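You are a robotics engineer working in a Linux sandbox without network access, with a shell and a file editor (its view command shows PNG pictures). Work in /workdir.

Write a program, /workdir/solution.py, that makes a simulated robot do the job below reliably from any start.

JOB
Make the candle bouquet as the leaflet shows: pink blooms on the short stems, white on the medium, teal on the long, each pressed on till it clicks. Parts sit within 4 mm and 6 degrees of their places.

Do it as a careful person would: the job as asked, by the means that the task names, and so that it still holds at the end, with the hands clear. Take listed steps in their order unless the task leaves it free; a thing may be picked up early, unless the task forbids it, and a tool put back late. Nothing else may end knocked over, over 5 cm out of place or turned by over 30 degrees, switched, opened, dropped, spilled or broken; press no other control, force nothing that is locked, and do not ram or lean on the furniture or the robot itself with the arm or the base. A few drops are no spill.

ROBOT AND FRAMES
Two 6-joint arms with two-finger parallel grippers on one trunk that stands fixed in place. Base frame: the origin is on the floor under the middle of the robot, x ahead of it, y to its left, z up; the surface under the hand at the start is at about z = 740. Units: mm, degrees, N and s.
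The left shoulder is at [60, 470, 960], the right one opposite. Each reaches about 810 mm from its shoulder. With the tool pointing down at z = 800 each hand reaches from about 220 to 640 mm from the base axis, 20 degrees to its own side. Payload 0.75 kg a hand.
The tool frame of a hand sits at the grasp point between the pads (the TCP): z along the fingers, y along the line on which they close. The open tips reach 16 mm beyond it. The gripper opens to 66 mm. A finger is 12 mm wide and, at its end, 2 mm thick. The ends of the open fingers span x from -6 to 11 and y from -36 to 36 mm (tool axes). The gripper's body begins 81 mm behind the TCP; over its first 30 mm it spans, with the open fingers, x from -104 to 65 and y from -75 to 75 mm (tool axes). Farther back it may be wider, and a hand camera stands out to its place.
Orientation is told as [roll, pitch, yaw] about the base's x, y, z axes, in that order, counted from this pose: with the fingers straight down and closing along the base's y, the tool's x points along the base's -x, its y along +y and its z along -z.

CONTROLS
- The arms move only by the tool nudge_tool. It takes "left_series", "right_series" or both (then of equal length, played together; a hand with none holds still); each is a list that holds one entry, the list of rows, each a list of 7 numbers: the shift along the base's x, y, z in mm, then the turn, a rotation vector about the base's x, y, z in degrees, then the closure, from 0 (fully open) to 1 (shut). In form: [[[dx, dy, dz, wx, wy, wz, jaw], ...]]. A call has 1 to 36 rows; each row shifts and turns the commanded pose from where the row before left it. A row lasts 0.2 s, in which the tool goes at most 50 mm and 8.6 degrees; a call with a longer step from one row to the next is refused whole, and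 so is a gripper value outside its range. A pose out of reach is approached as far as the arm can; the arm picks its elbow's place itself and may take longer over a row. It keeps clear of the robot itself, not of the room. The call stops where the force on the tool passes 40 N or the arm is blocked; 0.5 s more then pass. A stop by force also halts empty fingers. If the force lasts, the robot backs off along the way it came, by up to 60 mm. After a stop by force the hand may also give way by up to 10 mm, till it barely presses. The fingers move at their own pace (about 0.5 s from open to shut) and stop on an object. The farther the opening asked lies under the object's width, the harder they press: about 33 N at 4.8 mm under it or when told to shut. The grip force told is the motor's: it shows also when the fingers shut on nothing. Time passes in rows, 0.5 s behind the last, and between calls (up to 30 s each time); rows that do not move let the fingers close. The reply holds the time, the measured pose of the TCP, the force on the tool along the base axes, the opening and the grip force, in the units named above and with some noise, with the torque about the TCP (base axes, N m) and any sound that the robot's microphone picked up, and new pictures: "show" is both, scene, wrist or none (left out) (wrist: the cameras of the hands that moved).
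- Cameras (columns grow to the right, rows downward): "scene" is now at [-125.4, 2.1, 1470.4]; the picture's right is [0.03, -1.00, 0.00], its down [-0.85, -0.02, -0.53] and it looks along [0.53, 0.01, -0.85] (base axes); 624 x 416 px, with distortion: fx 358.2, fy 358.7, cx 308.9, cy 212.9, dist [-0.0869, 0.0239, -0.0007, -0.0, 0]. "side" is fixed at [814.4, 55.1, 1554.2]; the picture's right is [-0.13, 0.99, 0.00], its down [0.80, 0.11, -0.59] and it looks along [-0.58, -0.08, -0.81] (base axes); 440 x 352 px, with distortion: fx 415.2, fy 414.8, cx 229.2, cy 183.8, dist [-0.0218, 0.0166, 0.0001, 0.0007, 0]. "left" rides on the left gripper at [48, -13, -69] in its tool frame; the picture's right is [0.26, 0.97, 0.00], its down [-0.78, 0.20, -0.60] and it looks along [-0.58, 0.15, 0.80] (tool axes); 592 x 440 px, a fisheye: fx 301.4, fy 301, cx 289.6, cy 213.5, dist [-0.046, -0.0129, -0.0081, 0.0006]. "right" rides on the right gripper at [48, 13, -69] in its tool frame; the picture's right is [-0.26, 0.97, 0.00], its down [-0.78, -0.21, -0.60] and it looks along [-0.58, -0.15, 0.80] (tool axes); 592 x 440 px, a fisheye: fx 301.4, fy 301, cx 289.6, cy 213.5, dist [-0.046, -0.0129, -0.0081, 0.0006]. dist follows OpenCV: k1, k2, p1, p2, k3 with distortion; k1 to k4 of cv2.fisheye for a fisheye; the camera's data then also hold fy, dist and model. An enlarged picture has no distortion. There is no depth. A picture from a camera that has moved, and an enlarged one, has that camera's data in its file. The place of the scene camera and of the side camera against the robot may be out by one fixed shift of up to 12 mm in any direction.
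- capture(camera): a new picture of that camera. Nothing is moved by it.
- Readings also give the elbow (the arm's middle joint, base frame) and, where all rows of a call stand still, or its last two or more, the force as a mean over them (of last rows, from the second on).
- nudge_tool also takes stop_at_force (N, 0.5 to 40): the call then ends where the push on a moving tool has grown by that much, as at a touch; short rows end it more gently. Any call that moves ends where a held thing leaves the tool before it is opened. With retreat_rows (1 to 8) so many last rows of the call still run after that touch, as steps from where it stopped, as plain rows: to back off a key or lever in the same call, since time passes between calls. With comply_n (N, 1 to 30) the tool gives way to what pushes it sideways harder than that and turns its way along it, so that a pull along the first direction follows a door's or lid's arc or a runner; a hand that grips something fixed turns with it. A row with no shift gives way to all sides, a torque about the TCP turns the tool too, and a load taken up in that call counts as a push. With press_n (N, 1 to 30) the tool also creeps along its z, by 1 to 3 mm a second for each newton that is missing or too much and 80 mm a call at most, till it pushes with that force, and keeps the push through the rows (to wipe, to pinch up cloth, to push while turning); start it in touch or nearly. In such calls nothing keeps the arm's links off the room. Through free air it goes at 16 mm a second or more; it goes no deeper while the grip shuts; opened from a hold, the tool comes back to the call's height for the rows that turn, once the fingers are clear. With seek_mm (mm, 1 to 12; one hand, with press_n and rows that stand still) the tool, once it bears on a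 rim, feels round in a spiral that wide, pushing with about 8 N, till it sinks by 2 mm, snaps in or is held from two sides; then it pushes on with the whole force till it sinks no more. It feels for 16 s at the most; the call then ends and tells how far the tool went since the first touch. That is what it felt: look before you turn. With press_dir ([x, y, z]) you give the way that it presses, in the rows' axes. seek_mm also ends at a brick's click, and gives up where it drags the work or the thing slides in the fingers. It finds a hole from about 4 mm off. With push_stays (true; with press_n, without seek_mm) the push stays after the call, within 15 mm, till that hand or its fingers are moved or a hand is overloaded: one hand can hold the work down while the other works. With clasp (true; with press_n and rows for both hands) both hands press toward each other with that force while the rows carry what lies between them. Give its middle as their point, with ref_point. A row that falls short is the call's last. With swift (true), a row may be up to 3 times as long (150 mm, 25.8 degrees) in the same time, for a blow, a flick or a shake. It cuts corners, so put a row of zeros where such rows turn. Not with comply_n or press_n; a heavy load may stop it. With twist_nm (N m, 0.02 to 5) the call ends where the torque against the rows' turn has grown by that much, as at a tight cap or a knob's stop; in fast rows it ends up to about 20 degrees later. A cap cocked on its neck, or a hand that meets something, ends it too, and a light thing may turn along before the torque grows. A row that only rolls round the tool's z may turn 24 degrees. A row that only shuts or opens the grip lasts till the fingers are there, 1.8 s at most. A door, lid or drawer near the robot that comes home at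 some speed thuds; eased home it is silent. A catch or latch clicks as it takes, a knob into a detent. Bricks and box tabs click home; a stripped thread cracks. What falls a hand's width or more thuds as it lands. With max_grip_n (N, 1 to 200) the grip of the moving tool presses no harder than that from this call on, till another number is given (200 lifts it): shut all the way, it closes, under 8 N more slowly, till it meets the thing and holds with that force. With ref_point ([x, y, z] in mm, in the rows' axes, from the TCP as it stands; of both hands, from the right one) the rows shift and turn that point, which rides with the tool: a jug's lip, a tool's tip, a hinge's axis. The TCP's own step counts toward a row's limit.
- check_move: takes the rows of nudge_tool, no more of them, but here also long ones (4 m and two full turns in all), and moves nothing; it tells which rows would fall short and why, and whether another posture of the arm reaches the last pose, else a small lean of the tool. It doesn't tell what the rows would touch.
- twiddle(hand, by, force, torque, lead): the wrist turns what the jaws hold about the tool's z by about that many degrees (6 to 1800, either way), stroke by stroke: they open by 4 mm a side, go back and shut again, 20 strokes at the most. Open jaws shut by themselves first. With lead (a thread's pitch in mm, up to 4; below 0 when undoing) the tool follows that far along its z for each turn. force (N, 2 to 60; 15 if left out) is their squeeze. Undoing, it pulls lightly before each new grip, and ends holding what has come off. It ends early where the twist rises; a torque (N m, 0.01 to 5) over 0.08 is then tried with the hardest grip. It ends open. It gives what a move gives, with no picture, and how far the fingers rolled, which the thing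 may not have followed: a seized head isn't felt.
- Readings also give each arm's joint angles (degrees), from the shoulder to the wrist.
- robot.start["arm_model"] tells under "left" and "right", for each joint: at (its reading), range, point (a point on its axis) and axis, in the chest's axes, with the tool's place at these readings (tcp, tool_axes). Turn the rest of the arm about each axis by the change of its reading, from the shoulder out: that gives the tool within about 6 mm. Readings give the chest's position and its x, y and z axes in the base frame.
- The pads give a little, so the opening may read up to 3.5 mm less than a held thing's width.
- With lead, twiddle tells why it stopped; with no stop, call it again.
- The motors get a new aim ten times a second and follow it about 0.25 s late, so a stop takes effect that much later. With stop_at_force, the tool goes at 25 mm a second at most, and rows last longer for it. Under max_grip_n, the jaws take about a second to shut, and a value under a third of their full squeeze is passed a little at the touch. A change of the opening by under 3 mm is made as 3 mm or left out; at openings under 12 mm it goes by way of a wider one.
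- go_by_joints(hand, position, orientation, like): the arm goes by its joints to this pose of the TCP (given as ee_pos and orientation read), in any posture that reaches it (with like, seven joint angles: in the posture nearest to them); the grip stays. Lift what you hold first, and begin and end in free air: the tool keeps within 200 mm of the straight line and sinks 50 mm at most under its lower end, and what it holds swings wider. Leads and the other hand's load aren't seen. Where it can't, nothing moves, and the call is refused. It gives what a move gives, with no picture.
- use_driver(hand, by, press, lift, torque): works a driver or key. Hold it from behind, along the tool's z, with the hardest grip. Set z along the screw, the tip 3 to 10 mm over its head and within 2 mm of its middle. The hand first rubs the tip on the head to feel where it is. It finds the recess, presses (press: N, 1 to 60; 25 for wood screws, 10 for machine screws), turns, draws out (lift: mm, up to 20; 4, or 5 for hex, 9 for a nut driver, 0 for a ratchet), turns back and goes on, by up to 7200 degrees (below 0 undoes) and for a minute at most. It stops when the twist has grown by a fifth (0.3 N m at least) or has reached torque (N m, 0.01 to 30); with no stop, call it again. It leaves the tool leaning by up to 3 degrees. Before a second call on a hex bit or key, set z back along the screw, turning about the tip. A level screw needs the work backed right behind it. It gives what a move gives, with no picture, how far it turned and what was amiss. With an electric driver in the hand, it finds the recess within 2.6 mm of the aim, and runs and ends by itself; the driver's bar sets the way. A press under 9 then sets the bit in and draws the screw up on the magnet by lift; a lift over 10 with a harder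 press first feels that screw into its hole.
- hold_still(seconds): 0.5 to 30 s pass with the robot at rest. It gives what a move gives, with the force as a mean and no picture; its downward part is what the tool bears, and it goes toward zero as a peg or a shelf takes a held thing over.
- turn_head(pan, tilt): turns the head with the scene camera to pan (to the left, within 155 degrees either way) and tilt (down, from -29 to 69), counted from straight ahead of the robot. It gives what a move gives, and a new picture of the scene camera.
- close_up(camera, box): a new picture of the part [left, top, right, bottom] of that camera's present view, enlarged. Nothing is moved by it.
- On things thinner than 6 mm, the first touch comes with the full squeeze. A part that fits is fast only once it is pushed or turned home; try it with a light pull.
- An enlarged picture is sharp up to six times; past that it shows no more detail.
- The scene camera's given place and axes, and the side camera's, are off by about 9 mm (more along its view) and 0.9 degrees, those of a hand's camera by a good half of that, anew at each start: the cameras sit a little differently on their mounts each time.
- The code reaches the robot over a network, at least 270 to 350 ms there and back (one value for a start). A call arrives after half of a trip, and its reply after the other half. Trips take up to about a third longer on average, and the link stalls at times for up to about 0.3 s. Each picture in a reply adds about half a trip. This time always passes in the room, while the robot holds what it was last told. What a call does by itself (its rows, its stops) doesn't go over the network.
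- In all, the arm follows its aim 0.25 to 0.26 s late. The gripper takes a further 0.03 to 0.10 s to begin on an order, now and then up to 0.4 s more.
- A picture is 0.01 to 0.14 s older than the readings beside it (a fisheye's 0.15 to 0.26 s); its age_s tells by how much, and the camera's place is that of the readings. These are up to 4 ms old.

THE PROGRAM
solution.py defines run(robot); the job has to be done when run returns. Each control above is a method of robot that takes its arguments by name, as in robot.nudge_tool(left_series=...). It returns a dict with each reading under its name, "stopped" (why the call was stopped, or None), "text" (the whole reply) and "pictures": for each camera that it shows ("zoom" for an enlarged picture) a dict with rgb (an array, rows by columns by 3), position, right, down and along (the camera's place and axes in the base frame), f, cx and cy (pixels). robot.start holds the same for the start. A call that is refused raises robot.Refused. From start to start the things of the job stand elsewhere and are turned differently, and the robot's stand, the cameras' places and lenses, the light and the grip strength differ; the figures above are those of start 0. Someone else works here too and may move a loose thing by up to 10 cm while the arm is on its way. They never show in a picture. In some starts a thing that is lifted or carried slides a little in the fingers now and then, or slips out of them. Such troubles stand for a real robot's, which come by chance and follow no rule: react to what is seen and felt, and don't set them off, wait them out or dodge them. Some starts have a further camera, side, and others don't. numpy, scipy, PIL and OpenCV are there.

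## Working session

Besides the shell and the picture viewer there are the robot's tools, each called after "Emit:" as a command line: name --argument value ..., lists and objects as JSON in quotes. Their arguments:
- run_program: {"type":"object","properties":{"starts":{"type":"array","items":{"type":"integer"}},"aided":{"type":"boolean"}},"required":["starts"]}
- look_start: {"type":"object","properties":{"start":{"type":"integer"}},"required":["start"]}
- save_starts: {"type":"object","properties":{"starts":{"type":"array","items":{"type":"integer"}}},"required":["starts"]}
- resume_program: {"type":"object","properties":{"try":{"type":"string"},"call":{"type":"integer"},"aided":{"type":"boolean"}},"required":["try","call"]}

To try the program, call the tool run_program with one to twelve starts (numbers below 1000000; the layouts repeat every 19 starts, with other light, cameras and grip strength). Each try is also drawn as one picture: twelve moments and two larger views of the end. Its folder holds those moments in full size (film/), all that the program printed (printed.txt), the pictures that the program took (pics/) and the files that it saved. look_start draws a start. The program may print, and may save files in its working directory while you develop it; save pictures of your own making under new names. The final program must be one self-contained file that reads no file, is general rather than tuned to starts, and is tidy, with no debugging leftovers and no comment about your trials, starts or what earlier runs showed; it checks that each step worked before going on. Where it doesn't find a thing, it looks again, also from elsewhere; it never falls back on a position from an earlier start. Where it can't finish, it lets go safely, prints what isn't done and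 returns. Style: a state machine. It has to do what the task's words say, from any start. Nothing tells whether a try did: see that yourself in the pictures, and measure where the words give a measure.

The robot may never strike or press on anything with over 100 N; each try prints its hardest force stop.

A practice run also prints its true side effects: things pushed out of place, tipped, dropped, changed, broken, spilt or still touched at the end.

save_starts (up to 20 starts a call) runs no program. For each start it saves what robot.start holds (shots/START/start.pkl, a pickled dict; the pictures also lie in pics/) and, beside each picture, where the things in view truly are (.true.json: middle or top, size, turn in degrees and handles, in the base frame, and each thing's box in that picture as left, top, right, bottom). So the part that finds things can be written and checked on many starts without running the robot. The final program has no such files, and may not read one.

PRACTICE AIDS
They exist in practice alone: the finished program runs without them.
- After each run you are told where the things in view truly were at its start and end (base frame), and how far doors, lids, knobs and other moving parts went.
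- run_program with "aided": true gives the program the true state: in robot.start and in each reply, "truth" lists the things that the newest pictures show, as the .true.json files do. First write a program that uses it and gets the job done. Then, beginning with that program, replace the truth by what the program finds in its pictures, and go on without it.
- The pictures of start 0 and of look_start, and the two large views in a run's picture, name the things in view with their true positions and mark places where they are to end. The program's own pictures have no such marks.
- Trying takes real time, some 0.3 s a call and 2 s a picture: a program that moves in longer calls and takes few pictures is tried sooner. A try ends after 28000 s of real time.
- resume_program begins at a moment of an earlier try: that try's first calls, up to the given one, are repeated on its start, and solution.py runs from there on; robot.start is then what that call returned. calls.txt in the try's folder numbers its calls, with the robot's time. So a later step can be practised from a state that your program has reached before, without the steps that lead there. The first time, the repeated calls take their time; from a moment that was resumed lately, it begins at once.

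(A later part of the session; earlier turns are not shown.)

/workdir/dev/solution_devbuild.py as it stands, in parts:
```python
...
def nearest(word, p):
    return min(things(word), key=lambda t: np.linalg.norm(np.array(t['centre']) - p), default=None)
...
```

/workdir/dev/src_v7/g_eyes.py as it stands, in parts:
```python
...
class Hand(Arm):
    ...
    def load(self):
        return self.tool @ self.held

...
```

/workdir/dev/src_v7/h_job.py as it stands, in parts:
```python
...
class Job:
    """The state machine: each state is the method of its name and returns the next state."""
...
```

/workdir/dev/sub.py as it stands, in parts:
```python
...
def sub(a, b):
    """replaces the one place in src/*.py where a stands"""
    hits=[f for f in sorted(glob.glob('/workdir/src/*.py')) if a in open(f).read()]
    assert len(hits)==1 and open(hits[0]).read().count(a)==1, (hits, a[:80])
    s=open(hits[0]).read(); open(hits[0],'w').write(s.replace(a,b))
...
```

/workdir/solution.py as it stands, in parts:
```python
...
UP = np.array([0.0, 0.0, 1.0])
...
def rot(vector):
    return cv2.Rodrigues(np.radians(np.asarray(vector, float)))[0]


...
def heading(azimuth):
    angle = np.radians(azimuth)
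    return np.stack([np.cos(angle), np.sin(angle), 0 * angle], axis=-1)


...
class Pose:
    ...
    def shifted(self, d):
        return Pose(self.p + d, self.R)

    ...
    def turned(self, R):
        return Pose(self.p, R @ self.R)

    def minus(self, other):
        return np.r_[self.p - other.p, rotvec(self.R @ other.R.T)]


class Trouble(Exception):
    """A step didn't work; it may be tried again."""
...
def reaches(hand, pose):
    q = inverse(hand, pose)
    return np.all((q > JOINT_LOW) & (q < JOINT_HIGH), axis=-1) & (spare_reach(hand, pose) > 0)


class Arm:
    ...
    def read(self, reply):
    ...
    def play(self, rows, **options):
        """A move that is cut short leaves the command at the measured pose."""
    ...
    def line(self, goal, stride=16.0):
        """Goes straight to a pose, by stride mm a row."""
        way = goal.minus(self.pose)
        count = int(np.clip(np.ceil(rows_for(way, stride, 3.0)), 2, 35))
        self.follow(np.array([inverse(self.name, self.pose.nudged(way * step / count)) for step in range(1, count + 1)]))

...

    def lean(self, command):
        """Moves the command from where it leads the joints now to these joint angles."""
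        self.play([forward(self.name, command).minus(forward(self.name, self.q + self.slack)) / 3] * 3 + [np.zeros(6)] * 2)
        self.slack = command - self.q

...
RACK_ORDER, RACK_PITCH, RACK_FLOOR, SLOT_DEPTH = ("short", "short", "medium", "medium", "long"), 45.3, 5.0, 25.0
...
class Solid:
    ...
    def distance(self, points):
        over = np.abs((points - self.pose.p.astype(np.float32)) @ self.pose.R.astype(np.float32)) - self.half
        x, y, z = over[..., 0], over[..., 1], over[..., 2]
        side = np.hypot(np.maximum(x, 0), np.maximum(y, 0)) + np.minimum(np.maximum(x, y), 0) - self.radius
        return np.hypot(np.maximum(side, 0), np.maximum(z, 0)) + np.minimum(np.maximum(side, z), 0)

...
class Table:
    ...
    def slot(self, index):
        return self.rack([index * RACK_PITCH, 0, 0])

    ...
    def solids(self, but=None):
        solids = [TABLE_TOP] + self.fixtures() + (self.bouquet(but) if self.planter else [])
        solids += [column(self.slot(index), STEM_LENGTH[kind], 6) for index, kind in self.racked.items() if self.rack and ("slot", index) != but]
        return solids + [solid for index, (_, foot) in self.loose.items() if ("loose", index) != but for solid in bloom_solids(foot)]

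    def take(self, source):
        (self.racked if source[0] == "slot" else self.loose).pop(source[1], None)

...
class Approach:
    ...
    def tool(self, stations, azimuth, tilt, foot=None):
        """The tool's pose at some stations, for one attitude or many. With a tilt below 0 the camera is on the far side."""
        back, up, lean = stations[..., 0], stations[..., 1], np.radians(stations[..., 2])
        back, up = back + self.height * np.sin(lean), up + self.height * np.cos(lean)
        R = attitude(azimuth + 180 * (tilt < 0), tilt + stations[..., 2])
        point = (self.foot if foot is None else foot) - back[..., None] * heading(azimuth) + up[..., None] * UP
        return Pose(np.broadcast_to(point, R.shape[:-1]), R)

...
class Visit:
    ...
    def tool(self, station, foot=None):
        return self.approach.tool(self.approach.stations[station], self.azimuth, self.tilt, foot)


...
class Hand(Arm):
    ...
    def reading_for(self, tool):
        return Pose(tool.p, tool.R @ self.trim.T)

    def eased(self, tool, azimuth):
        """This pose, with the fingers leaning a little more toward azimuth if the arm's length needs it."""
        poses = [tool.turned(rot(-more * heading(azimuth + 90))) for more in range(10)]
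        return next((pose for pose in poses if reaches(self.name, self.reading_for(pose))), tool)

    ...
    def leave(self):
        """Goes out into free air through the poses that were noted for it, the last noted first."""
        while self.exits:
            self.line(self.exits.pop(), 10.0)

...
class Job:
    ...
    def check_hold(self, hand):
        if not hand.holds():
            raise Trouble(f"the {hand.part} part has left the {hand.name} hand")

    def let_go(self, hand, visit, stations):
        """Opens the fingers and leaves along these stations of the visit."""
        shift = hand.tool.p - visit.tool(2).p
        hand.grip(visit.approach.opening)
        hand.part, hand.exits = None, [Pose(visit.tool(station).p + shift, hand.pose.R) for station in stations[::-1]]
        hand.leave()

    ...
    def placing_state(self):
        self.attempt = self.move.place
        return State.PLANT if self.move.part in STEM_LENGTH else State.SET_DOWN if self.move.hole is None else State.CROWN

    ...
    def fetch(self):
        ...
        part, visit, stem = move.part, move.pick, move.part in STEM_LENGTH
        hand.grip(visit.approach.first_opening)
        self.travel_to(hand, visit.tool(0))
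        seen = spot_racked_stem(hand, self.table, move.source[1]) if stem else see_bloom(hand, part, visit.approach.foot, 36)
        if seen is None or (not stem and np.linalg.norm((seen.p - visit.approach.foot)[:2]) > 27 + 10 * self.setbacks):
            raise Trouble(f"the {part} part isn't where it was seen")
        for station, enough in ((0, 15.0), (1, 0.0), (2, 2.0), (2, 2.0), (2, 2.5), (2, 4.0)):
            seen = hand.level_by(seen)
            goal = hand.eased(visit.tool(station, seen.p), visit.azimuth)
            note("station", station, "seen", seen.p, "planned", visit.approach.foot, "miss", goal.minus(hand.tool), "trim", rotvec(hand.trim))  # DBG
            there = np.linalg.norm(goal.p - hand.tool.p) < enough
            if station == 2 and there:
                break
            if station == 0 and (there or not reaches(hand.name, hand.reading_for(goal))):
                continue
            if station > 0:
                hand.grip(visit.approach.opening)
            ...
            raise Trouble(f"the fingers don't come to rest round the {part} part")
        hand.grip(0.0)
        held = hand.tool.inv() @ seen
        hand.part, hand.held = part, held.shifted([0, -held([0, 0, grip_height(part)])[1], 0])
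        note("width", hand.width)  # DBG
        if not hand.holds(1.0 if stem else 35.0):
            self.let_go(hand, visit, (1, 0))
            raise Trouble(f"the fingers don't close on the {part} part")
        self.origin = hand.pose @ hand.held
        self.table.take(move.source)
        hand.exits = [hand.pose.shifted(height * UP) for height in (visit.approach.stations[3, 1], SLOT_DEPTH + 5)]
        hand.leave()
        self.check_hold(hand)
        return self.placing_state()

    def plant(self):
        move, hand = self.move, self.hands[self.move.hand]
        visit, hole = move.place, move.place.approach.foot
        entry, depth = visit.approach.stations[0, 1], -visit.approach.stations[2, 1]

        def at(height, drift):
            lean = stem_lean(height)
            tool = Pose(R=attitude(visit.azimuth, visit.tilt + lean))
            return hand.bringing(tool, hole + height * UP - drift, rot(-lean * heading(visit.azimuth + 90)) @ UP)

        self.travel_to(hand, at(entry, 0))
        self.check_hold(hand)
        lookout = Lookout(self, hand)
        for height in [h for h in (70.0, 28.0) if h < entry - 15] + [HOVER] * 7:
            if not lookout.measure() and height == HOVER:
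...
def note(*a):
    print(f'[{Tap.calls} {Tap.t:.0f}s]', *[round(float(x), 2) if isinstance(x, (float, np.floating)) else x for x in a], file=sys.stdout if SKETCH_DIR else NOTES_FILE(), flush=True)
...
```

```bash
cd /workdir; cat src/g_eyes.py; sed -n '/^class Solid/,$p' src/d_parts.py src/e_scene.py | head -150
```

```text
# ---------------------------------------------------------------- the head and the hands with their cameras

HEAD_TILT = 54.0
FINE_REACHES = [3.0, 2.5, 2.0, 1.2, 0.8, 0.6]


class Head:
    """The scene camera. Once corrected, its frame is the one in which the table is described."""

    def __init__(self, robot):
        self.robot, self.optics, self.view = robot, Optics(), None

    @property
    def eye(self):
        return self.view.cam.p

    def face(self, pan=0.0, tilt=HEAD_TILT):
        self.view = View(self.robot.turn_head(pan=pan, tilt=tilt)["pictures"]["scene"], self.optics)

    def correct(self, seen, true):
        """Moves the camera's assumed place so that a thing seen at one pose lies at the other."""
        cam = true @ seen.inv() @ self.view.cam
        self.optics.mount, self.view.cam = self.optics.mount @ self.view.cam.inv() @ cam, cam

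    def zoom(self, points):
        return enlarge(self.robot, "scene", self.view, points, self.optics)

    def panorama(self):
        area = table_grid(20.0, TABLE_Z)
        return stitch([self.zoom(half.reshape(-1, 3)) for half in np.array_split(area, 2, axis=1)], self.optics)


class Hand(Arm):
    """An arm with its camera. Its readings lean some degrees off the truth; tool is the pose with that lean trimmed away."""

    def __init__(self, robot, name):
        super().__init__(robot, name)
        self.optics, self.trim = Optics(), np.eye(3)
        self.lens = View(robot.start["pictures"][name], Optics()).within(self.pose)
        self.finger_views, self.calibrated = [self.lens], False
        self.part = self.held = None
        self.exits, self.empty_width = [], 0.0

    @property
    def tool(self):
        return Pose(self.pose.p, self.pose.R @ self.trim)

    @property
    def load(self):
        return self.tool @ self.held

    def reading_for(self, tool):
        return Pose(tool.p, tool.R @ self.trim.T)

    def eased(self, tool, azimuth):
        """This pose, with the fingers leaning a little more toward azimuth if the arm's length needs it."""
        poses = [tool.turned(rot(-more * heading(azimuth + 90))) for more in range(10)]
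        return next((pose for pose in poses if reaches(self.name, self.reading_for(pose))), tool)

    def go(self, tool, within=3.0, stride=16.0):
        self.settle(self.reading_for(tool), within, stride)

    def leave(self):
        """Goes out into free air through the poses that were noted for it, the last noted first."""
        while self.exits:
            self.line(self.exits.pop(), 10.0)

    def holds(self, least=1.0):
        """Whether the shut fingers are kept apart by something."""
        return self.opening == 0 and self.width > self.empty_width + least

    def retrim(self, turn):
        self.trim = self.pose.R.T @ turn @ self.tool.R

    def level_by(self, upright):
        """Trims the lean so that a thing seen at this pose stands upright, and gives the thing's pose after that."""
        seen = self.tool.inv() @ upright
        self.retrim(turn_onto(upright.R[:, 2], UP))
        return self.tool @ seen

    def bringing(self, tool, foot, axis=UP):
        """The pose, in about the attitude of tool, that brings the held part's foot to this point and its axis this way."""
        R = turn_onto(tool.R @ self.held.R[:, 2], axis) @ tool.R
        return Pose(foot - R @ self.held.p, R)

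    def spheres(self):
        """Spheres in the tool frame that cover the hand and what it holds."""
        spheres = hand_spheres(self.name, self.width)
        if self.part in STEM_LENGTH:
            heights = np.linspace(3, STEM_LENGTH[self.part] - 8, 12)
            return np.vstack([spheres, np.c_[self.held(np.outer(heights, UP)), np.full(12, 6.0)]])
        return np.vstack([spheres, np.c_[self.held(ring(9, 14, 6)[0]), np.full(6, 15.0)]]) if self.part else spheres

    def look(self):
        return View(self.robot.capture(camera=self.name)["pictures"][self.name], self.optics).within(self.pose @ self.tool.inv())

    def zoom(self, points):
        return enlarge(self.robot, self.name, self.lens, self.tool.inv()(points), self.optics).within(self.pose @ self.tool.inv())

    def calibrate(self):
        """Finds how the camera sits on its mount from the open fingers, seen here and at the places before."""
        self.finger_views.append(View(self.robot.capture(camera=self.name)["pictures"][self.name], Optics()).within(self.pose))
        first = self.finger_views[0]
        shifts = shifts_across(first, np.zeros(3), 12, 1.5, np.arange(-15, 16, 5))
        start, _ = best_shift(self.finger_views, finger_outlines, [Pose()], shifts, gap=1.0)
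        fit = Fit(self.finger_views, finger_outlines, start, [6, 6, 6, 0.6, 0.6, 0.6], [3, 2, 1.2, 0.8, 0.8])
        note("mount", self.name, fit.pose.minus(Pose()), fit.count, fit.share)  # DBG
        if fit.count >= 50:
            self.optics.mount, self.lens, self.calibrated = first.cam.inv() @ fit.pose.inv() @ first.cam, first.within(fit.pose), True


def around(point, radius, low, high):
    """Points that span an upright cylinder."""
    return point + np.vstack([ring(radius, low, 12)[0], ring(radius, high, 12)[0]])


def fit_stem(views, kind, guess, spread, low, high=np.inf, reaches=FINE_REACHES):
    """A stem's fit by its part between two heights; spread is in mm at the middle of that part and in degrees."""
    outlines_from, middle = stem_outlines(STEM_LENGTH[kind], low, high), (low + min(high, STEM_LENGTH[kind])) / 2
    lever = np.eye(6)
    lever[:3, 3:] = np.cross(np.eye(3), -middle * np.radians(guess.R[:, 2])).T
    fit = Fit(views, outlines_from, guess, lever @ np.diag(np.square(spread)) @ lever.T, reaches)
    note("stem", fit.pose.minus(guess), fit.count, fit.share, np.sqrt(np.diag(fit.covariance)))  # DBG
    sketch("stem", views, fit.pose, outlines_from)  # DBG
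    return fit


def best_of(fits):
    """The first fit, unless another is clearly better."""
    return max(fits, key=lambda fit: fit.count * (1.12 if fit is fits[0] else 1.0))


def spot_racked_stem(hand, table, slot):
    """The rough pose of a stem in the rack. It is told from its neighbours by the whole row and the gap before the row's first."""
    view, shifts = hand.look(), shift_grid(46, 2.0, np.arange(-20, 21, 5))

    def match(index, kind, span):
        low = max(STEM_LENGTH[kind] - span, RACK_HEIGHT)
        return shift_matches([view], stem_outlines(STEM_LENGTH[kind], low, spacing=3.0), Pose(table.slot(index)), shifts, 2.8)

    kind, first = table.racked[slot], min(table.racked)
    row = sum(match(index, other, 70) * (1.0 if index == slot else 0.6) for index, other in table.racked.items() if abs(index - slot) <= 2)
    row -= 0.6 * match(first - 1, table.racked[first], 70) + np.sum((shifts / 120) ** 2, axis=1)
    foot = table.slot(slot) + shifts[np.argmax(row)]
    in_line = np.abs((table.slot(slot) + shifts - foot) @ unit(np.cross(UP, foot - view.cam.p))) < 8
    matches = (row + match(slot, kind, 22)) * in_line
    guess = Pose(table.slot(slot) + shifts[np.argmax(matches)])
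    note("rack shift", shifts[np.argmax(matches)], np.max(matches))  # DBG
    fit = fit_stem([view], kind, guess, [10, 10, 10, 3, 3, 1], max(RACK_HEIGHT, STEM_LENGTH[kind] - 80), reaches=[4, 3, 2, 1.5, 1])
    return fit.pose if fit.share > 0.45 else None


def see_stem(hand, kind, guess, low):
    """The exact pose of a stem's upper end, which lies near the guess."""
    length, fits = STEM_LENGTH[kind], []
    view = hand.zoom(guess(around(np.zeros(3), 12, low, length + 5)))
    top = stem_outlines(length, max(low, length - 35), spacing=2.0)
    for reach, depths in ((7, [0]), (18, [-8, 0, 8])):
        start, _ = best_shift([view], top, [guess], shifts_across(view, guess([0, 0, length - 12]), reach, 1.0, depths), gap=1.5)
        fits.append(fit_stem([view], kind, start, [4, 4, 4, 2, 2, 1], low))
        if fits[0].share > 0.8:
            break
    fit = best_of(fits)
    return fit.pose if fit.share > 0.45 else None


def spot_planted_stem(hand, kind, guess):
    """The pose of a planted stem whose top lies somewhere below the hand."""
    length = STEM_LENGTH[kind]
    view = hand.zoom(guess(around(np.zeros(3), 35, length - 55, length + 10)))
    top = stem_outlines(length, length - 35, spacing=2.0)
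    guess, match = best_shift([view], top, [guess], shift_grid(28, 1.5, np.arange(-16, 17, 4)), gap=1.5)
    note("top match", match)  # DBG
    fit = fit_stem([view], kind, guess, [6, 6, 6, 3, 3, 1], length - 52)
    return fit.pose if fit.share > 0.5 else None


def stem_stands(view, kind, foot):
    length = STEM_LENGTH[kind]
    shifts = shifts_across(view, foot + length * UP, 10, 1.0)
    return best_shift([view], stem_outlines(length, length - 40), [Pose(foot)], shifts, gap=1.2)[1] > 0.7


def fit_bloom(view, outlines_from, guess, spread):
    lever = np.eye(6)
    lever[:3, 3:] = np.cross(np.eye(3), -DISC_HEIGHT * np.radians(guess.R[:, 2])).T
    fit = Fit([view], outlines_from, guess, lever @ np.diag(np.square(spread)) @ lever.T, [2.5, 1.5, 1.0, 0.6, 0.4, 0.4])
    note("bloom", fit.pose.minus(guess), fit.count, fit.share, np.sqrt(np.diag(fit.covariance)))  # DBG
    sketch("bloom", [view], fit.pose, outlines_from)  # DBG
    return fit


def see_bloom(hand, colour, foot, reach):
    """The exact pose of an upright bloom that stands within reach mm of this point."""
    view = hand.zoom(around(foot, reach + BLOOM_RADIUS, 10, WICK_HEIGHT))
    feet = foot + shifts_across(view, foot + DISC_HEIGHT * UP, reach, 1.0)
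    likeness = bloom_likeness(view, colour, feet)
    if likeness.max() < 0.3:
        return None
    guess = Pose(feet[likeness.argmax()])
    shifts = shifts_across(view, guess.p + DISC_HEIGHT * UP, 4, 0.5, np.linspace(-0.6, 0.6, 7) * reach)
    outlines_from = bloom_outlines if angle_between(view.cam.p - guess.p - DISC_HEIGHT * UP, UP) > 66 else disc_outlines
    guess, _ = best_shift([view], outlines_from, [guess], shifts, gap=0.8)
    fit = fit_bloom(view, outlines_from, guess, [8, 8, 8, 4, 4, 1])
    return fit.pose if fit.share > 0.45 else None


def see_held_bloom(hand):
    """Measures how the bloom lies between the fingers, where it may have slid or swung."""
    guesses = [hand.tool @ Pose(R=rot([0, swing, 0])) @ hand.held for swing in (0, -5, 5, -10, 10, -16, 16)]
    slides = np.array([(x, 0, z) for x in np.arange(-12, 13) for z in np.arange(-12, 13)]) @ hand.tool.R.T
    view = hand.zoom(hand.load(around(np.zeros(3), 24, -6, WICK_HEIGHT)))
    guess, _ = best_shift([view], bloom_outlines, guesses, slides, gap=0.8)
    fit = fit_bloom(view, bloom_outlines, guess, [3, 3, 3, 3, 3, 1])
    if fit.share > 0.35:
        note("held change", (hand.tool.inv() @ fit.pose).minus(hand.held))  # DBG
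        hand.held = hand.tool.inv() @ fit.pose
    return fit.share > 0.35
class Solid:
    """Room that a thing takes up: a box with these half sizes, grown sideways by radius."""

    def __init__(self, pose, half, radius=0.0):
        self.pose, self.half, self.radius = pose, np.array(half, np.float32), radius

    def distance(self, points):
        over = np.abs((points - self.pose.p.astype(np.float32)) @ self.pose.R.astype(np.float32)) - self.half
        x, y, z = over[..., 0], over[..., 1], over[..., 2]
        side = np.hypot(np.maximum(x, 0), np.maximum(y, 0)) + np.minimum(np.maximum(x, y), 0) - self.radius
        return np.hypot(np.maximum(side, 0), np.maximum(z, 0)) + np.minimum(np.maximum(side, z), 0)

    def hides(self, points, eye, margin=1.0):
        """Whether it stands between each point and the eye."""
        steps, points = np.arange(8.0, 420.0, 6.0)[:, None], np.asarray(points)[..., None, :]
        between = steps[:, 0] < np.linalg.norm(eye - points, axis=-1)
        return np.any((self.distance(points + steps * unit(eye - points)) < margin) & between, axis=-1)


def column(foot, height, radius):
    return Solid(Pose(foot + UP * height / 2), (0, 0, height / 2), radius)


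def bloom_solids(foot):
    return [column(foot, 22, BLOOM_RADIUS), column(foot, 29, 13)]


def beam(a, b, radius):
    return Solid(Pose((a + b) / 2, turn_onto(UP, b - a)), (0, 0, np.linalg.norm(b - a) / 2 + radius / 2), radius)


def arm_solids(hand, pose):
    """Room that an arm takes up with its tool at this pose."""
    wrist, elbow = wrist_of(pose), elbow_of(hand, inverse(hand, pose))
    return [Solid(pose @ Pose([0, 0, -12]), (12, 38, 28)), Solid(pose @ Pose([18, 0, -72]), (46, 75, 33)),
            Solid(pose @ Pose([-38, 0, -125]), (72, 30, 22)), beam(pose([0, 0, -120]), wrist, 40),
            beam(wrist, elbow, 42), beam(elbow, SHOULDER[hand], 50)]


def hand_spheres(hand, opening):
    """Rows of x, y, z and radius in the tool frame that cover a hand."""
    finger = [(0, 1, 12, 5), (3, 3, 2, 5.5), (4, 7, -9, 7.5), (5, 11, -22, 10), (9, 15, -38, 14), (12, 20, -58, 17), (10, 25, -74, 17)]
    spheres = [(across, side * (opening / 2 + y), z, r) for x, y, z, r in finger for across in sorted({-x, x}) for side in (-1, 1)]
    spheres += [(x, y, -93, 16) for x in (-9, 9) for y in np.linspace(-62, 62, 6)]
    camera = -13 * SIDE[hand]
    spheres += [(48, camera, -69, 12), (53, camera, -82, 14), (32, camera, -88, 12), (-85, 8, -120, 28), (-85, -8, -120, 28), (-45, 0, -115, 20)]
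    return np.array(spheres + [(-4, 0, z, 36) for z in (-125, -160, -195)])


def swept_spheres(hand, spheres, poses, q):
    """Centres and radii of these spheres of the hand, and of some along the forearm, at each of many poses."""
    wrist = wrist_of(poses)[..., None, :]
    forearm = wrist + np.array([0.15, 0.3, 0.5])[:, None] * (elbow_of(hand, q)[..., None, :] - wrist)
    centres = np.concatenate([poses.p[..., None, :] + spheres[..., :3] @ np.swapaxes(poses.R, -1, -2), forearm], axis=-2)
    return centres.astype(np.float32), np.r_[np.atleast_2d(spheres[..., 3])[0], 36, 36, 36].astype(np.float32)

# ---------------------------------------------------------------- finding things on the table

WORK_AREA = np.array([[170.0, -520.0], [720.0, 420.0]])


def table_grid(step, z):
    axes = [np.arange(low, high, step) for low, high in WORK_AREA.T]
    return np.stack(np.meshgrid(*axes, [z], indexing="ij"), axis=-1)[:, :, 0]


def best_placement(view, outlines_from, places, yaws):
    """The upright pose among these places and yaws whose outlines match best, and that match."""
    middle = places.mean(axis=0)
    return best_shift([view], outlines_from, [Pose(middle, rot([0, 0, yaw])) for yaw in yaws], places - middle, gap=4.0)


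def find_leaflet(view):
    places = table_grid(7.0, TABLE_Z).reshape(-1, 3)
    places = places[(places[:, 0] > 400) & (np.abs(places[:, 1]) < 320)]
    pose, match = best_placement(view, leaflet_outlines, places, np.arange(-33, 34, 1.5))
    return pose if match > 0.35 else None


def find_planter(view):
    """The planter's rough pose: a white top of its size with the teal stripe on the side that faces the camera."""
    places = table_grid(4.0, TABLE_Z + PLANTER_HEIGHT).reshape(-1, 3)
    top = view.tint_at("white", places[:, None] + ring(45, 0, 10)[0]).mean(axis=1)
    near = unit((view.cam.p - places) * [1, 1, 0])
    stripe = view.tint_at("teal", places[:, None] + near[:, None] * np.arange(55, 95, 5)[:, None] - 31 * UP).max(axis=1)
    best, best_match = None, 0.3
    places = places[(top > 0.55) & (stripe > 0.4)]
    while len(places):
        group = np.linalg.norm(places - places[0], axis=1) < 130
        pose, match = best_placement(view, planter_outlines(), places[group], np.arange(0, 90, 3.0))
        if match > best_match:
            best, best_match = pose, match
        places = places[~group]
    return best


def fit_planter(view, guess, free_holes, reach, tilt):
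    """The planter's exact pose in one camera's frame, if it lies within reach mm and about tilt degrees of the guess."""
    outlines_from = planter_outlines(free_holes)
    if reach:
        guesses = [guess.turned(rot([0, 0, turn])) for turn in (-4, 0, 4)]
        guess, _ = best_shift([view], outlines_from, guesses, shifts_across(view, guess.p, reach, 2.5, (-14, 0, 14)), gap=3.0)
    fit = Fit([view], outlines_from, guess, [12, 12, 12, tilt, tilt, 4], [6, 4, 3, 2, 1.5, 1, 1] if reach else [3, 2, 1.2, 1])
    note("planter", fit.pose.minus(guess), fit.count, fit.share)  # DBG
    sketch("planter", [view], fit.pose, outlines_from)  # DBG
    return fit.pose if fit.share > 0.3 and fit.count >= 40 else None


def find_rack(view):
    """The pose of the full rack: its origin at the first stem's foot, x along the row."""
    step = 3.0
    feet = table_grid(step, TABLE_Z + RACK_FLOOR)
    across = unit(np.cross(UP, feet - view.cam.p))

    def green(height, aside=0.0):
        return view.tint_at("green", feet + height * UP + aside * across)

    likeness = {}
    for kind, length in STEM_LENGTH.items():
        shaft = np.mean([green(z) for z in np.linspace(RACK_HEIGHT, length - 3, 8)], axis=0)
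        collar = green(length - 10, 4.5) * green(length - 10, -4.5)
        likeness[kind] = shaft * (1 + collar) * (1 - 0.3 * green(length + 12)) * (1 - 0.5 * green(length - 30, 9) * green(length - 30, -9))
    cells = np.array(np.unravel_index(np.argsort(likeness[RACK_ORDER[-1]], axis=None)[-400:], feet.shape[:2]))
    yaws = np.arange(0, 360, 1.0)
    pitch = np.array([heading(yaw)[:2] for yaw in yaws]).T * RACK_PITCH / step
    total = sum(map_coordinates(likeness[kind], cells[:, :, None] - k * pitch[:, None], order=1)
                for k, kind in enumerate(RACK_ORDER[::-1])) / len(RACK_ORDER)
    cell, turn = np.unravel_index(total.argmax(), total.shape)
    origin = feet[tuple(cells[:, cell])] - heading(yaws[turn]) * RACK_PITCH * (len(RACK_ORDER) - 1)
    return Pose(origin, rot([0, 0, yaws[turn]])) if total.max() > 0.6 else None


def bloom_likeness(view, colour, feet):
    """How much an upright bloom of this colour seems to stand at each of these points, from 0 to 1."""
    disc = view.tint_at("yellow", feet[:, None] + ring(3.2, DISC_HEIGHT, 6)[0]).mean(axis=1)
    return disc * view.tint_at(colour, feet[:, None] + ring(11.0, DISC_HEIGHT - 1, 12)[0]).mean(axis=1)


def find_blooms(view):
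    """Colour and foot of each upright bloom that seems to stand on the table, the clearest first."""
    feet = table_grid(2.0, TABLE_Z).reshape(-1, 3)
    feet = feet[view.tint_at("yellow", feet + DISC_HEIGHT * UP) > 0.3]
    colours = list(BLOOM_FOR.values())
    likeness = np.array([bloom_likeness(view, colour, feet) for colour in colours])
    found = []
    while likeness.size and likeness.max() > 0.35:
        colour, index = np.unravel_index(likeness.argmax(), likeness.shape)
        found.append((colours[colour], feet[index]))
        likeness[:, np.linalg.norm(feet - feet[index], axis=1) < 1.6 * BLOOM_RADIUS] = 0
    return found
```

```bash
cd /workdir && grep -n "Trouble\|move pink" runs/030_start59/notes.txt | cut -c1-200; sed -n '/move pink left/,/width/p' runs/030_start59/notes.txt | cut -c1-200 | head -50; cat dev/inject.py; cat dev/build.sh; cat dev/dbg.py | head -80
```

```text
117:[112 223s] move pink right ('loose', 3) 4 40.0 -7.63 31.68 0.87
152:[147 287s] move pink left ('loose', 2) 2 35.0 -77.13 -58.1 5.24
159:[157 312s] Trouble: the left arm's move ended early: out of reach
166:[167 326s] move pink left ('loose', 2) 2 35.0 -77.13 -58.11 8.43
175:[178 352s] Trouble: the left arm's move ended early: out of reach
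182:[188 366s] move pink left ('loose', 2) 2 35.0 -42.54 -58.1 2.54
[147 287s] move pink left ('loose', 2) 2 35.0 -77.13 -58.1 5.24
[147 287s] == FETCH
[151 303s] bloom [-0.33  2.21  1.08  1.92 -0.48  0.  ] 71 0.96 [0.51 1.03 0.64 0.92 0.93 1.  ]
[151 303s] station 0 seen [563.45  10.88 747.21] planned [562.  16. 740.] miss [ 2.3  -5.22  5.01  2.46  0.03 -0.05] trim [-4.03  1.3   1.73]
[151 303s] station 1 seen [563.45  10.88 747.21] planned [562.  16. 740.] miss [  6.75 -24.72 -34.99   2.46   0.03  -0.05] trim [-4.03  1.3   1.73]
[155 308s] bloom [ 0.1  -0.49 -0.16 -0.02 -0.27  0.  ] 71 0.96 [0.29 0.56 0.25 0.58 0.6  1.  ]
[155 308s] station 2 seen [559.84   9.45 746.79] planned [562.  16. 740.] miss [ -4.06  -1.45 -24.91  -0.02  -0.34  -0.27] trim [-3.83  1.38  1.58]
[157 312s] Trouble: the left arm's move ended early: out of reach
[157 312s] == RECOVER
[161 318s] == SURVEY
[164 326s] planter [-0.03 -0.   -0.19 -0.01 -0.03  0.01] 187 0.99
[166 326s] survey planter [444.93 -53.12] 84.9 rack [366.91 170.32] -2 leaflet (array([646., -16.]), -7) [('w', 404, 58), ('t', 312, -196), ('p', 562, 16), ('w', 578, -58)]
[167 326s]    errors [('pl', [2, 8]), ('lo', [6, 5]), ('wh', [4, 9]), ('te', [-1, 10]), ('pi', [4, 6]), ('wh', [2, 5])]
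[167 326s] == PLAN
[167 326s] move pink left ('loose', 2) 2 35.0 -77.13 -58.11 8.43
[167 326s] == FETCH
[171 342s] bloom [-0.2   0.55  0.57  0.38 -0.   -0.  ] 71 0.96 [0.49 1.04 0.61 0.92 0.93 1.  ]
[171 342s] station 0 seen [562.82  10.09 747.22] planned [562.  16. 740.] miss [ 0.67 -7.01  9.12  0.57  0.05 -0.01] trim [-3.75  1.01  1.54]
[171 342s] station 1 seen [562.82  10.09 747.22] planned [562.  16. 740.] miss [  5.12 -26.51 -30.88   0.57   0.05  -0.01] trim [-3.75  1.01  1.54]
[174 346s] bloom [-0.39 -0.01  0.5  -0.17  0.17 -0.  ] 72 0.96 [0.29 0.54 0.24 0.57 0.58 1.  ]
[174 346s] station 2 seen [559.82   9.8  746.83] planned [562.  16. 740.] miss [ -0.88  -0.6  -23.87  -0.05  -0.06  -0.29] trim [-3.92  1.14  1.66]
[176 349s] bloom [-0.28  0.19  0.19 -0.52 -0.63 -0.  ] 104 0.93 [0.13 0.12 0.06 0.31 0.32 1.  ]
[176 349s] station 2 seen [560.58   9.21 745.92] planned [562.  16. 740.] miss [ 0.98 -0.99 -2.68 -0.26 -0.28  0.17] trim [-3.52  1.78  1.34]
[178 352s] Trouble: the left arm's move ended early: out of reach
[178 352s] == RECOVER
[182 358s] == SURVEY
[185 366s] planter [ 0.02 -0.   -0.21  0.02 -0.05  0.  ] 187 0.99
[187 366s] survey planter [444.95 -53.12] 84.9 rack [366.91 170.32] -2 leaflet (array([646., -16.]), -7) [('w', 404, 58), ('t', 312, -196), ('p', 604, 52), ('w', 578, -58)]
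[188 366s]    errors [('pl', [2, 8]), ('lo', [6, 5]), ('wh', [4, 9]), ('te', [-1, 10]), ('pi', [3, 5]), ('wh', [2, 5])]
[188 366s] == PLAN
[188 366s] move pink left ('loose', 2) 2 35.0 -42.54 -58.1 2.54
[188 366s] == FETCH
[192 381s] bloom [-2.24  1.17  1.69  0.22  1.59  0.  ] 72 0.96 [0.82 0.73 0.62 0.96 0.93 1.  ]
[192 381s] station 0 seen [605.    50.37 744.61] planned [604.  52. 740.] miss [ 1.46 -3.01  3.31  0.44  1.77 -0.16] trim [-4.24  0.46  1.92]
[192 381s] station 1 seen [605.    50.37 744.61] planned [604.  52. 740.] miss [ 16.2  -16.53 -36.69   0.44   1.77  -0.16] trim [-4.24  0.46  1.92]
[195 384s] bloom [ 0.06 -0.16  0.12 -0.14 -0.29  0.  ] 70 0.95 [0.5  0.42 0.26 0.59 0.6  1.  ]
[195 384s] station 2 seen [603.28  48.3  744.68] planned [604.  52. 740.] miss [ -1.32  -1.6  -27.02   0.14   0.18  -0.13] trim [-4.17  0.77  1.86]
[198 389s] bloom [-0.34  0.48 -0.08 -0.14  0.29 -0.  ] 106 0.95 [0.11 0.11 0.06 0.29 0.29 1.  ]
[198 389s] station 2 seen [604.26  47.87 744.16] planned [604.  52. 740.] miss [ 0.36 -1.33  0.86 -0.07  0.39 -0.03] trim [-4.41  0.65  2.04]
[199 391s] width 43.5


# fault injection: each listed step fails once after reaching the planter, so that the part is put back
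FAIL = {('short', 0), ('short', 1), ('pink', 0), ('medium', 0), ('medium', 1), ('long', 0)}
SHIFT = {'white'}
def count(job):
    p = job.move.part
    return [k for h, k in job.table.planted.items()].count(p) + [BLOOM_FOR[job.table.planted[h]] for h in job.table.crowned].count(p)
def maybe(job):
    key = (job.move.part, count(job))
    if key in FAIL:
        FAIL.remove(key); job.setbacks = 3; job.troubles = 0
        raise Trouble('injected')
_measure = Lookout.measure
def measure(self):
    _measure(self); maybe(self.job)
Lookout.measure = measure
_press = Job.press
def press(self, hand, aim):
    maybe(self); _press(self, hand, aim)
Job.press = press
_needed = Job.needed_shift
def needed(self, plan):
    part, move, _ = plan[0]
    if part in SHIFT and move:
        SHIFT.remove(part)
        s = plan_shift(self.table, move.source); note('injected shift', s and s.place.approach.foot)
        return s
    return _needed(self, plan)
Job.needed_shift = needed
#!/bin/bash
cd /workdir
if [ "$1" = final ]; then cat src/*.py | grep -v '# DBG$' > solution.py; else cat src/*.py dev/dbg.py $1 > solution.py; fi
python3 -c "compile(open('solution.py').read(),'s','exec')"


import pickle, os, time, traceback, builtins, sys
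np.set_printoptions(precision=2, suppress=True, linewidth=220)
SKETCH_DIR = None
class Tap:
    """records replies (without pixels) and remembers the truth"""
    calls, truth, start, t = 0, [], None, 0
    def __init__(self, robot):
        self.robot, self.log, self.start, self.Refused = robot, [], robot.start, robot.Refused
        self.keep('start', {}, robot.start)
    def keep(self, name, kw, r):
        if 'truth' in r and r['truth']: Tap.truth = r['truth']
        Tap.t = r.get('time_s', Tap.t)
        self.log.append((name, kw, dict(r, pictures={c: {k: v for k, v in p.items() if k != 'rgb'} for c, p in r.get('pictures', {}).items()})))
        if r.get('stopped') or r.get('heard'): note('   reply', name, r.get('stopped'), r.get('heard'))
    def __getattr__(self, name):
        def call(**kw):
            Tap.calls += 1
            try: r = getattr(self.robot, name)(**kw)
            except self.Refused as e:
                self.log.append((name, kw, str(e))); raise
            self.keep(name, kw, r); return r
        return call
def note(*a):
    print(f'[{Tap.calls} {Tap.t:.0f}s]', *[round(float(x), 2) if isinstance(x, (float, np.floating)) else x for x in a], file=sys.stdout if SKETCH_DIR else NOTES_FILE(), flush=True)
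def NOTES_FILE(f=[]):
    if not f: f.append(open('notes.txt', 'w'))
    return f[0]
def print(*a, **k):
    builtins.print(*a, **k)
    if 'file' not in k and not SKETCH_DIR: note(*a)
def sketch(tag, views, pose, outlines_from):
    if SKETCH_DIR:
        for i, v in enumerate(views): cv2.imwrite(f'{SKETCH_DIR}/{Tap.calls:03d}_{tag}{i}.png', draw(v, pose, outlines_from))
def things(word): return [t for t in Tap.truth if t['name'].startswith(word)]
def nearest(word, p):
    return min(things(word), key=lambda t: np.linalg.norm(np.array(t['centre']) - p), default=None)
def survey_truth(job):
    tb = job.table
    note('survey planter', tb.planter.p[:2], round(azimuth_of(tb.planter.R[:, 0]), 1), 'rack', tb.rack.p[:2], round(azimuth_of(tb.rack.R[:, 0])), 'leaflet', tb.leaflet and (tb.leaflet.p[:2], round(azimuth_of(tb.leaflet.R[:, 0]))),
         [(c[0], *f[:2].astype(int).tolist()) for c, f in tb.loose.values()])
    if Tap.truth:
        Tap.world = job.robot.capture(camera='scene')
        out = []
        for w, p in [('planter', tb.planter.p)] + [(k, tb.slot(i) + 60 * UP) for i, k in tb.racked.items()][-1:] + list(tb.loose.values()):
            t = nearest(w, p); out.append((w[:2], t and np.round(p[:2] - t['centre'][:2]).astype(int).tolist()))
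        note('   errors', out)
def stem_truth(job, kind, pose):
    c = pose([0, 0, STEM_LENGTH[kind] / 2]); t, b = nearest(kind, c), nearest('planter', c)
    if t and b: note('   stem error', (c - job.table.planter.p) - (np.array(t['centre']) - b['centre'] - 30 * UP), 'tilt', angle_between(pose.R[:, 2], UP), t['tilt'])
def hand_truth(job, hand, tag):
    if Tap.truth:
        t = nearest(hand.part, hand.load.p); s = nearest(job.table.planted[job.move.hole], hand.load.p)
        if t and s: note('   truth', tag, np.array(t['centre']) - s['centre'], 'tilts', t['tilt'], s['tilt'], 'world err', hand.load([0, 0, 13]) - t['centre'])
_run = run
def run(robot):
    tap = Tap(robot); t0 = time.process_time()
    try: _run(tap)
    except Exception: traceback.print_exc(); print(traceback.format_exc())
    finally:
        print('cpu', round(time.process_time() - t0), 'calls', Tap.calls, 'time', Tap.t)
        if not SKETCH_DIR: pickle.dump(tap.log, open('log.pkl', 'wb'))
```

```bash
cd /workdir && cat dev/sub.py && cat > /tmp/ed.py <<'E'
exec(open('dev/sub.py').read())
sub('''    def eased(self, tool, azimuth):
        """This pose, with the fingers leaning a little more toward azimuth if the arm's length needs it."""
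        poses = [tool.turned(rot(-more * heading(azimuth + 90))) for more in range(10)]
        return next((pose for pose in poses if reaches(self.name, self.reading_for(pose))), tool)
''','''    def eased(self, tool, azimuth, solids):
        """This pose, leaning a little more toward azimuth or turned aside if the arm's length needs it and the solids leave room."""
        spheres = self.spheres()

        def gaps(pose):
            return np.array([(solid.distance(pose(spheres[:, :3])) - spheres[:, 3]).min() for solid in solids])

        for more, aside in sorted(itertools.product(range(10), range(-12, 13, 3)), key=np.linalg.norm):
            pose = tool.turned(rot([0, 0, aside]) @ rot(-more * heading(azimuth + 90)))
            if reaches(self.name, self.reading_for(pose)) and np.all(gaps(pose) >= np.minimum(gaps(tool) - 1.5, 12)):
                return pose
        return tool
''')
sub("goal = hand.eased(visit.tool(station, seen.p), visit.azimuth)","goal = hand.eased(visit.tool(station, seen.p), visit.azimuth, self.table.solids(move.source))")
sub('''    def lean(self, command):
''','''    def tug(self, height):
        """Whether the hand follows a short pull upward; if it doesn't, the pull is eased off."""
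        goal = self.pose.shifted(height * UP)
        self.line(goal, 6.0)
        follows = goal.p[2] - self.pose.p[2] < 0.6 * height
        if not follows:
            self.play([self.pose.minus(goal) / 3] * 3)
        return follows

    def lean(self, command):
''')
sub('''        self.origin = hand.pose @ hand.held
        self.table.take(move.source)
        hand.exits = [hand.pose.shifted(height * UP) for height in (visit.approach.stations[3, 1], SLOT_DEPTH + 5)]
        hand.leave()
        self.check_hold(hand)
        return self.placing_state()
''','''        self.origin = hand.pose @ hand.held
        self.table.take(move.source)
        hand.exits = [hand.pose.shifted(height * UP) for height in (visit.approach.stations[3, 1], SLOT_DEPTH + 5)]
        if stem and not self.loosen(hand, visit):
            self.let_go(hand, visit, (1, 0))
            raise Trouble(f"the {part} stem sticks in the rack")
        hand.leave()
        self.check_hold(hand)
        return self.placing_state()

    def loosen(self, hand, visit):
        """Whether the held stem comes up in its slot. One that leans toward the hand jams, and is pushed upright first."""
        start = hand.pose
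        for lean in (0.0, 0.04, 0.08):
            if lean:
                hand.line(start.shifted(lean * visit.approach.height * heading(visit.azimuth)))
            if hand.tug(16.0):
                return True
            note("jam", lean, hand.pose.minus(start), hand.force)  # DBG
        return False
''')
E
python3 /tmp/ed.py && dev/build.sh && grep -n "def loosen" -A14 solution.py
```

```text
import glob
def sub(a, b):
    """replaces the one place in src/*.py where a stands"""
    hits=[f for f in sorted(glob.glob('/workdir/src/*.py')) if a in open(f).read()]
    assert len(hits)==1 and open(hits[0]).read().count(a)==1, (hits, a[:80])
    s=open(hits[0]).read(); open(hits[0],'w').write(s.replace(a,b))
def cut(start, end, new):
    """replaces from start up to (not including) end"""
    hits=[f for f in sorted(glob.glob('/workdir/src/*.py')) if start in open(f).read()]
    assert len(hits)==1, (hits,start)
    s=open(hits[0]).read(); assert s.count(start)==1, start
    i=s.index(start); j=s.index(end,i+1) if end else len(s); open(hits[0],'w').write(s[:i]+new+s[j:])
1641:    def loosen(self, hand, visit):
1642-        """Whether the held stem comes up in its slot. One that leans toward the hand jams, and is pushed upright first."""
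1643-        start = hand.pose
1644-        for lean in (0.0, 0.04, 0.08):
1645-            if lean:
1646-                hand.line(start.shifted(lean * visit.approach.height * heading(visit.azimuth)))
1647-            if hand.tug(16.0):
1648-                return True
1649-            note("jam", lean, hand.pose.minus(start), hand.force)  # DBG
1650-        return False
1651-
1652-    def plant(self):
1653-        move, hand = self.move, self.hands[self.move.hand]
1654-        visit, hole = move.place, move.place.approach.foot
1655-        entry, depth = visit.approach.stations[0, 1], -visit.approach.stations[2, 1]
```

```bash
cd /workdir && cat > /tmp/ed.py <<'E'
exec(open('dev/sub.py').read())
sub('''            self.let_go(hand, visit, (1, 0))
            raise Trouble(f"the {part} stem sticks in the rack")
''','''            self.table.racked[move.source[1]] = part
            self.let_go(hand, visit, (1, 0))
            raise Trouble(f"the {part} stem sticks in the rack")
''')
E
python3 /tmp/ed.py && cat > dev/inject2.py <<'E'


# fault injection: each stem is drawn toward the hand till it leans, before it is lifted
_loosen = Job.loosen
def loosen(self, hand, visit):
    if self.robot.start.get('truth') and abs(self.robot.start['left_ee_pos'][0] - 323.1) > 0.05:
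        start = hand.pose
        hand.line(start.shifted(-0.055 * visit.approach.height * heading(visit.azimuth)))
        note('leaned', hand.pose.minus(start), hand.force, nearest(hand.part, hand.load.p)['tilt'])
    return _loosen(self, hand, visit)
Job.loosen = loosen
E
dev/build.sh dev/inject2.py
```

```text
(no output)
```

Emit:
run_program --starts '[59,63,64,65]' --aided true

```text
start 59: the program ran to its end; ended at 837 s after 463 calls; force stops 0; side effects: none; picture: runs/032_start59/film.png
truly, at the start (base frame, mm): planter block middle [443.0, -61.0, 770.0], turned 86.0 degrees; short stem middle [360.0, 160.0, 792.0], turned -90.0 degrees; short stem middle [405.0, 160.0, 792.0], turned -90.0 degrees; medium stem middle [449.0, 160.0, 807.0], turned -90.0 degrees; medium stem middle [496.0, 161.0, 807.0], turned -90.0 degrees; long stem middle [542.0, 159.0, 822.0], turned -90.0 degrees; pink bloom candle middle [558.0, 10.0, 753.0], turned -102.0 degrees; pink bloom candle middle [460.0, -272.0, 753.0], turned 138.0 degrees; white bloom candle middle [400.0, 49.0, 753.0], turned 100.0 degrees; white bloom candle middle [576.0, -63.0, 753.0], turned 86.0 degrees; teal bloom candle middle [313.0, -206.0, 753.0], turned -66.0 degrees; bouquet leaflet middle [739.0, -27.0, 873.0], turned -97.0 degrees
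truly, at the end (base frame, mm): planter block middle [443.0, -61.0, 770.0], turned 86.0 degrees; short stem middle [404.0, -94.0, 807.0], turned -90.0 degrees; short stem middle [481.0, -28.0, 807.0], turned -94.0 degrees; medium stem middle [475.0, -99.0, 822.0], turned -91.0 degrees; medium stem middle [408.0, -23.0, 822.0], turned -93.0 degrees; long stem middle [442.0, -61.0, 837.0], turned -91.0 degrees; pink bloom candle middle [404.0, -92.0, 858.0], turned -87.0 degrees; pink bloom candle middle [480.0, -29.0, 858.0], turned 130.0 degrees; white bloom candle middle [407.0, -23.0, 888.0], turned 128.0 degrees; white bloom candle middle [474.0, -99.0, 888.0], turned 23.0 degrees; teal bloom candle middle [440.0, -61.0, 918.0], turned -113.0 degrees
Trouble: the pink part isn't where it was seen
The bouquet is finished.
cpu 73 calls 463 time 832.6

start 63: the program ran to its end; ended at 847 s after 475 calls; force stops 0; side effects: none; picture: runs/032_start63/film.png
truly, at the start (base frame, mm): planter block middle [360.0, -80.0, 770.0], turned -90.0 degrees; short stem middle [260.0, 110.0, 792.0], turned -90.0 degrees; short stem middle [305.0, 110.0, 792.0], turned -90.0 degrees; medium stem middle [349.0, 110.0, 807.0], turned -90.0 degrees; medium stem middle [396.0, 111.0, 807.0], turned -90.0 degrees; long stem middle [442.0, 109.0, 822.0], turned -90.0 degrees; pink bloom candle middle [269.0, -193.0, 753.0], turned 39.0 degrees; pink bloom candle middle [310.0, -293.0, 753.0], turned 16.0 degrees; white bloom candle middle [480.0, -72.0, 753.0], turned 104.0 degrees; white bloom candle middle [405.0, -374.0, 753.0], turned -26.0 degrees; teal bloom candle middle [388.0, 29.0, 753.0], turned -80.0 degrees; bouquet leaflet middle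 [665.0, -59.0, 873.0], turned -90.0 degrees
truly, at the end (base frame, mm): planter block middle [359.0, -81.0, 770.0], turned -90.0 degrees; short stem middle [395.0, -46.0, 807.0], turned 170.0 degrees; short stem middle [323.0, -118.0, 807.0], turned -108.0 degrees; medium stem middle [323.0, -44.0, 822.0], turned -84.0 degrees; medium stem middle [396.0, -116.0, 822.0], turned -74.0 degrees; long stem middle [359.0, -82.0, 837.0], turned -83.0 degrees; pink bloom candle middle [394.0, -47.0, 858.0], turned -32.0 degrees; pink bloom candle middle [323.0, -119.0, 858.0], turned -30.0 degrees; white bloom candle middle [397.0, -115.0, 888.0], turned 24.0 degrees; white bloom candle middle [323.0, -42.0, 888.0], turned 71.0 degrees; teal bloom candle middle [360.0, -82.0, 918.0], turned -72.0 degrees
The bouquet is finished.
cpu 82 calls 475 time 843.8

start 64: the program ran to its end; ended at 831 s after 475 calls; force stops 0; side effects: none; picture: runs/032_start64/film.png
truly, at the start (base frame, mm): planter block middle [455.0, 58.0, 770.0], turned 6.0 degrees; short stem middle [360.0, 210.0, 792.0], turned -90.0 degrees; short stem middle [405.0, 210.0, 792.0], turned -90.0 degrees; medium stem middle [449.0, 210.0, 807.0], turned -90.0 degrees; medium stem middle [496.0, 211.0, 807.0], turned -90.0 degrees; long stem middle [542.0, 209.0, 822.0], turned -90.0 degrees; pink bloom candle middle [293.0, -184.0, 753.0], turned -55.0 degrees; pink bloom candle middle [508.0, -75.0, 753.0], turned 13.0 degrees; white bloom candle middle [434.0, -159.0, 753.0], turned 110.0 degrees; white bloom candle middle [355.0, -269.0, 753.0], turned 65.0 degrees; teal bloom candle middle [483.0, -267.0, 753.0], turned -134.0 degrees
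truly, at the end (base frame, mm): planter block middle [455.0, 58.0, 770.0], turned 6.0 degrees; short stem middle [422.0, 19.0, 807.0], turned -97.0 degrees; short stem middle [486.0, 98.0, 807.0], turned -86.0 degrees; medium stem middle [416.0, 90.0, 822.0], turned -96.0 degrees; medium stem middle [494.0, 25.0, 822.0], turned -89.0 degrees; long stem middle [456.0, 58.0, 837.0], turned -84.0 degrees; pink bloom candle middle [485.0, 98.0, 858.0], turned -41.0 degrees; pink bloom candle middle [421.0, 20.0, 858.0], turned 48.0 degrees; white bloom candle middle [493.0, 25.0, 888.0], turned 154.0 degrees; white bloom candle middle [417.0, 89.0, 888.0], turned 120.0 degrees; teal bloom candle middle [458.0, 57.0, 918.0], turned -70.0 degrees
The bouquet is finished.
cpu 67 calls 475 time 826.9

start 65: the program ran to its end; ended at 773 s after 441 calls; force stops 0; side effects: none; picture: runs/032_start65/film.png
truly, at the start (base frame, mm): planter block middle [422.0, 13.0, 770.0], turned 94.0 degrees; short stem middle [310.0, 260.0, 792.0], turned -90.0 degrees; short stem middle [355.0, 260.0, 792.0], turned -90.0 degrees; medium stem middle [399.0, 260.0, 807.0], turned -90.0 degrees; medium stem middle [445.0, 261.0, 807.0], turned -90.0 degrees; long stem middle [492.0, 259.0, 822.0], turned -90.0 degrees; pink bloom candle middle [313.0, 182.0, 753.0], turned -96.0 degrees; pink bloom candle middle [327.0, -131.0, 753.0], turned -139.0 degrees; white bloom candle middle [448.0, 149.0, 753.0], turned 145.0 degrees; white bloom candle middle [410.0, -223.0, 753.0], turned 92.0 degrees; teal bloom candle middle [288.0, 31.0, 753.0], turned 47.0 degrees; bouquet leaflet middle [700.0, 92.0, 873.0], turned -72.0 degrees
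truly, at the end (base frame, mm): planter block middle [421.0, 13.0, 770.0], turned 94.0 degrees; short stem middle [387.0, -25.0, 807.0], turned -100.0 degrees; short stem middle [454.0, 52.0, 807.0], turned -93.0 degrees; medium stem middle [382.0, 48.0, 822.0], turned -111.0 degrees; medium stem middle [459.0, -21.0, 822.0], turned -97.0 degrees; long stem middle [422.0, 12.0, 837.0], turned -82.0 degrees; pink bloom candle middle [453.0, 52.0, 858.0], turned -162.0 degrees; pink bloom candle middle [386.0, -24.0, 858.0], turned -133.0 degrees; white bloom candle middle [381.0, 49.0, 888.0], turned 83.0 degrees; white bloom candle middle [458.0, -23.0, 888.0], turned 121.0 degrees; teal bloom candle middle [423.0, 10.0, 918.0], turned 30.0 degrees; silicone plug middle [500.0, -613.0, 753.0], turned -90.0 degrees
The bouquet is finished.
cpu 65 calls 441 time 768.6
```

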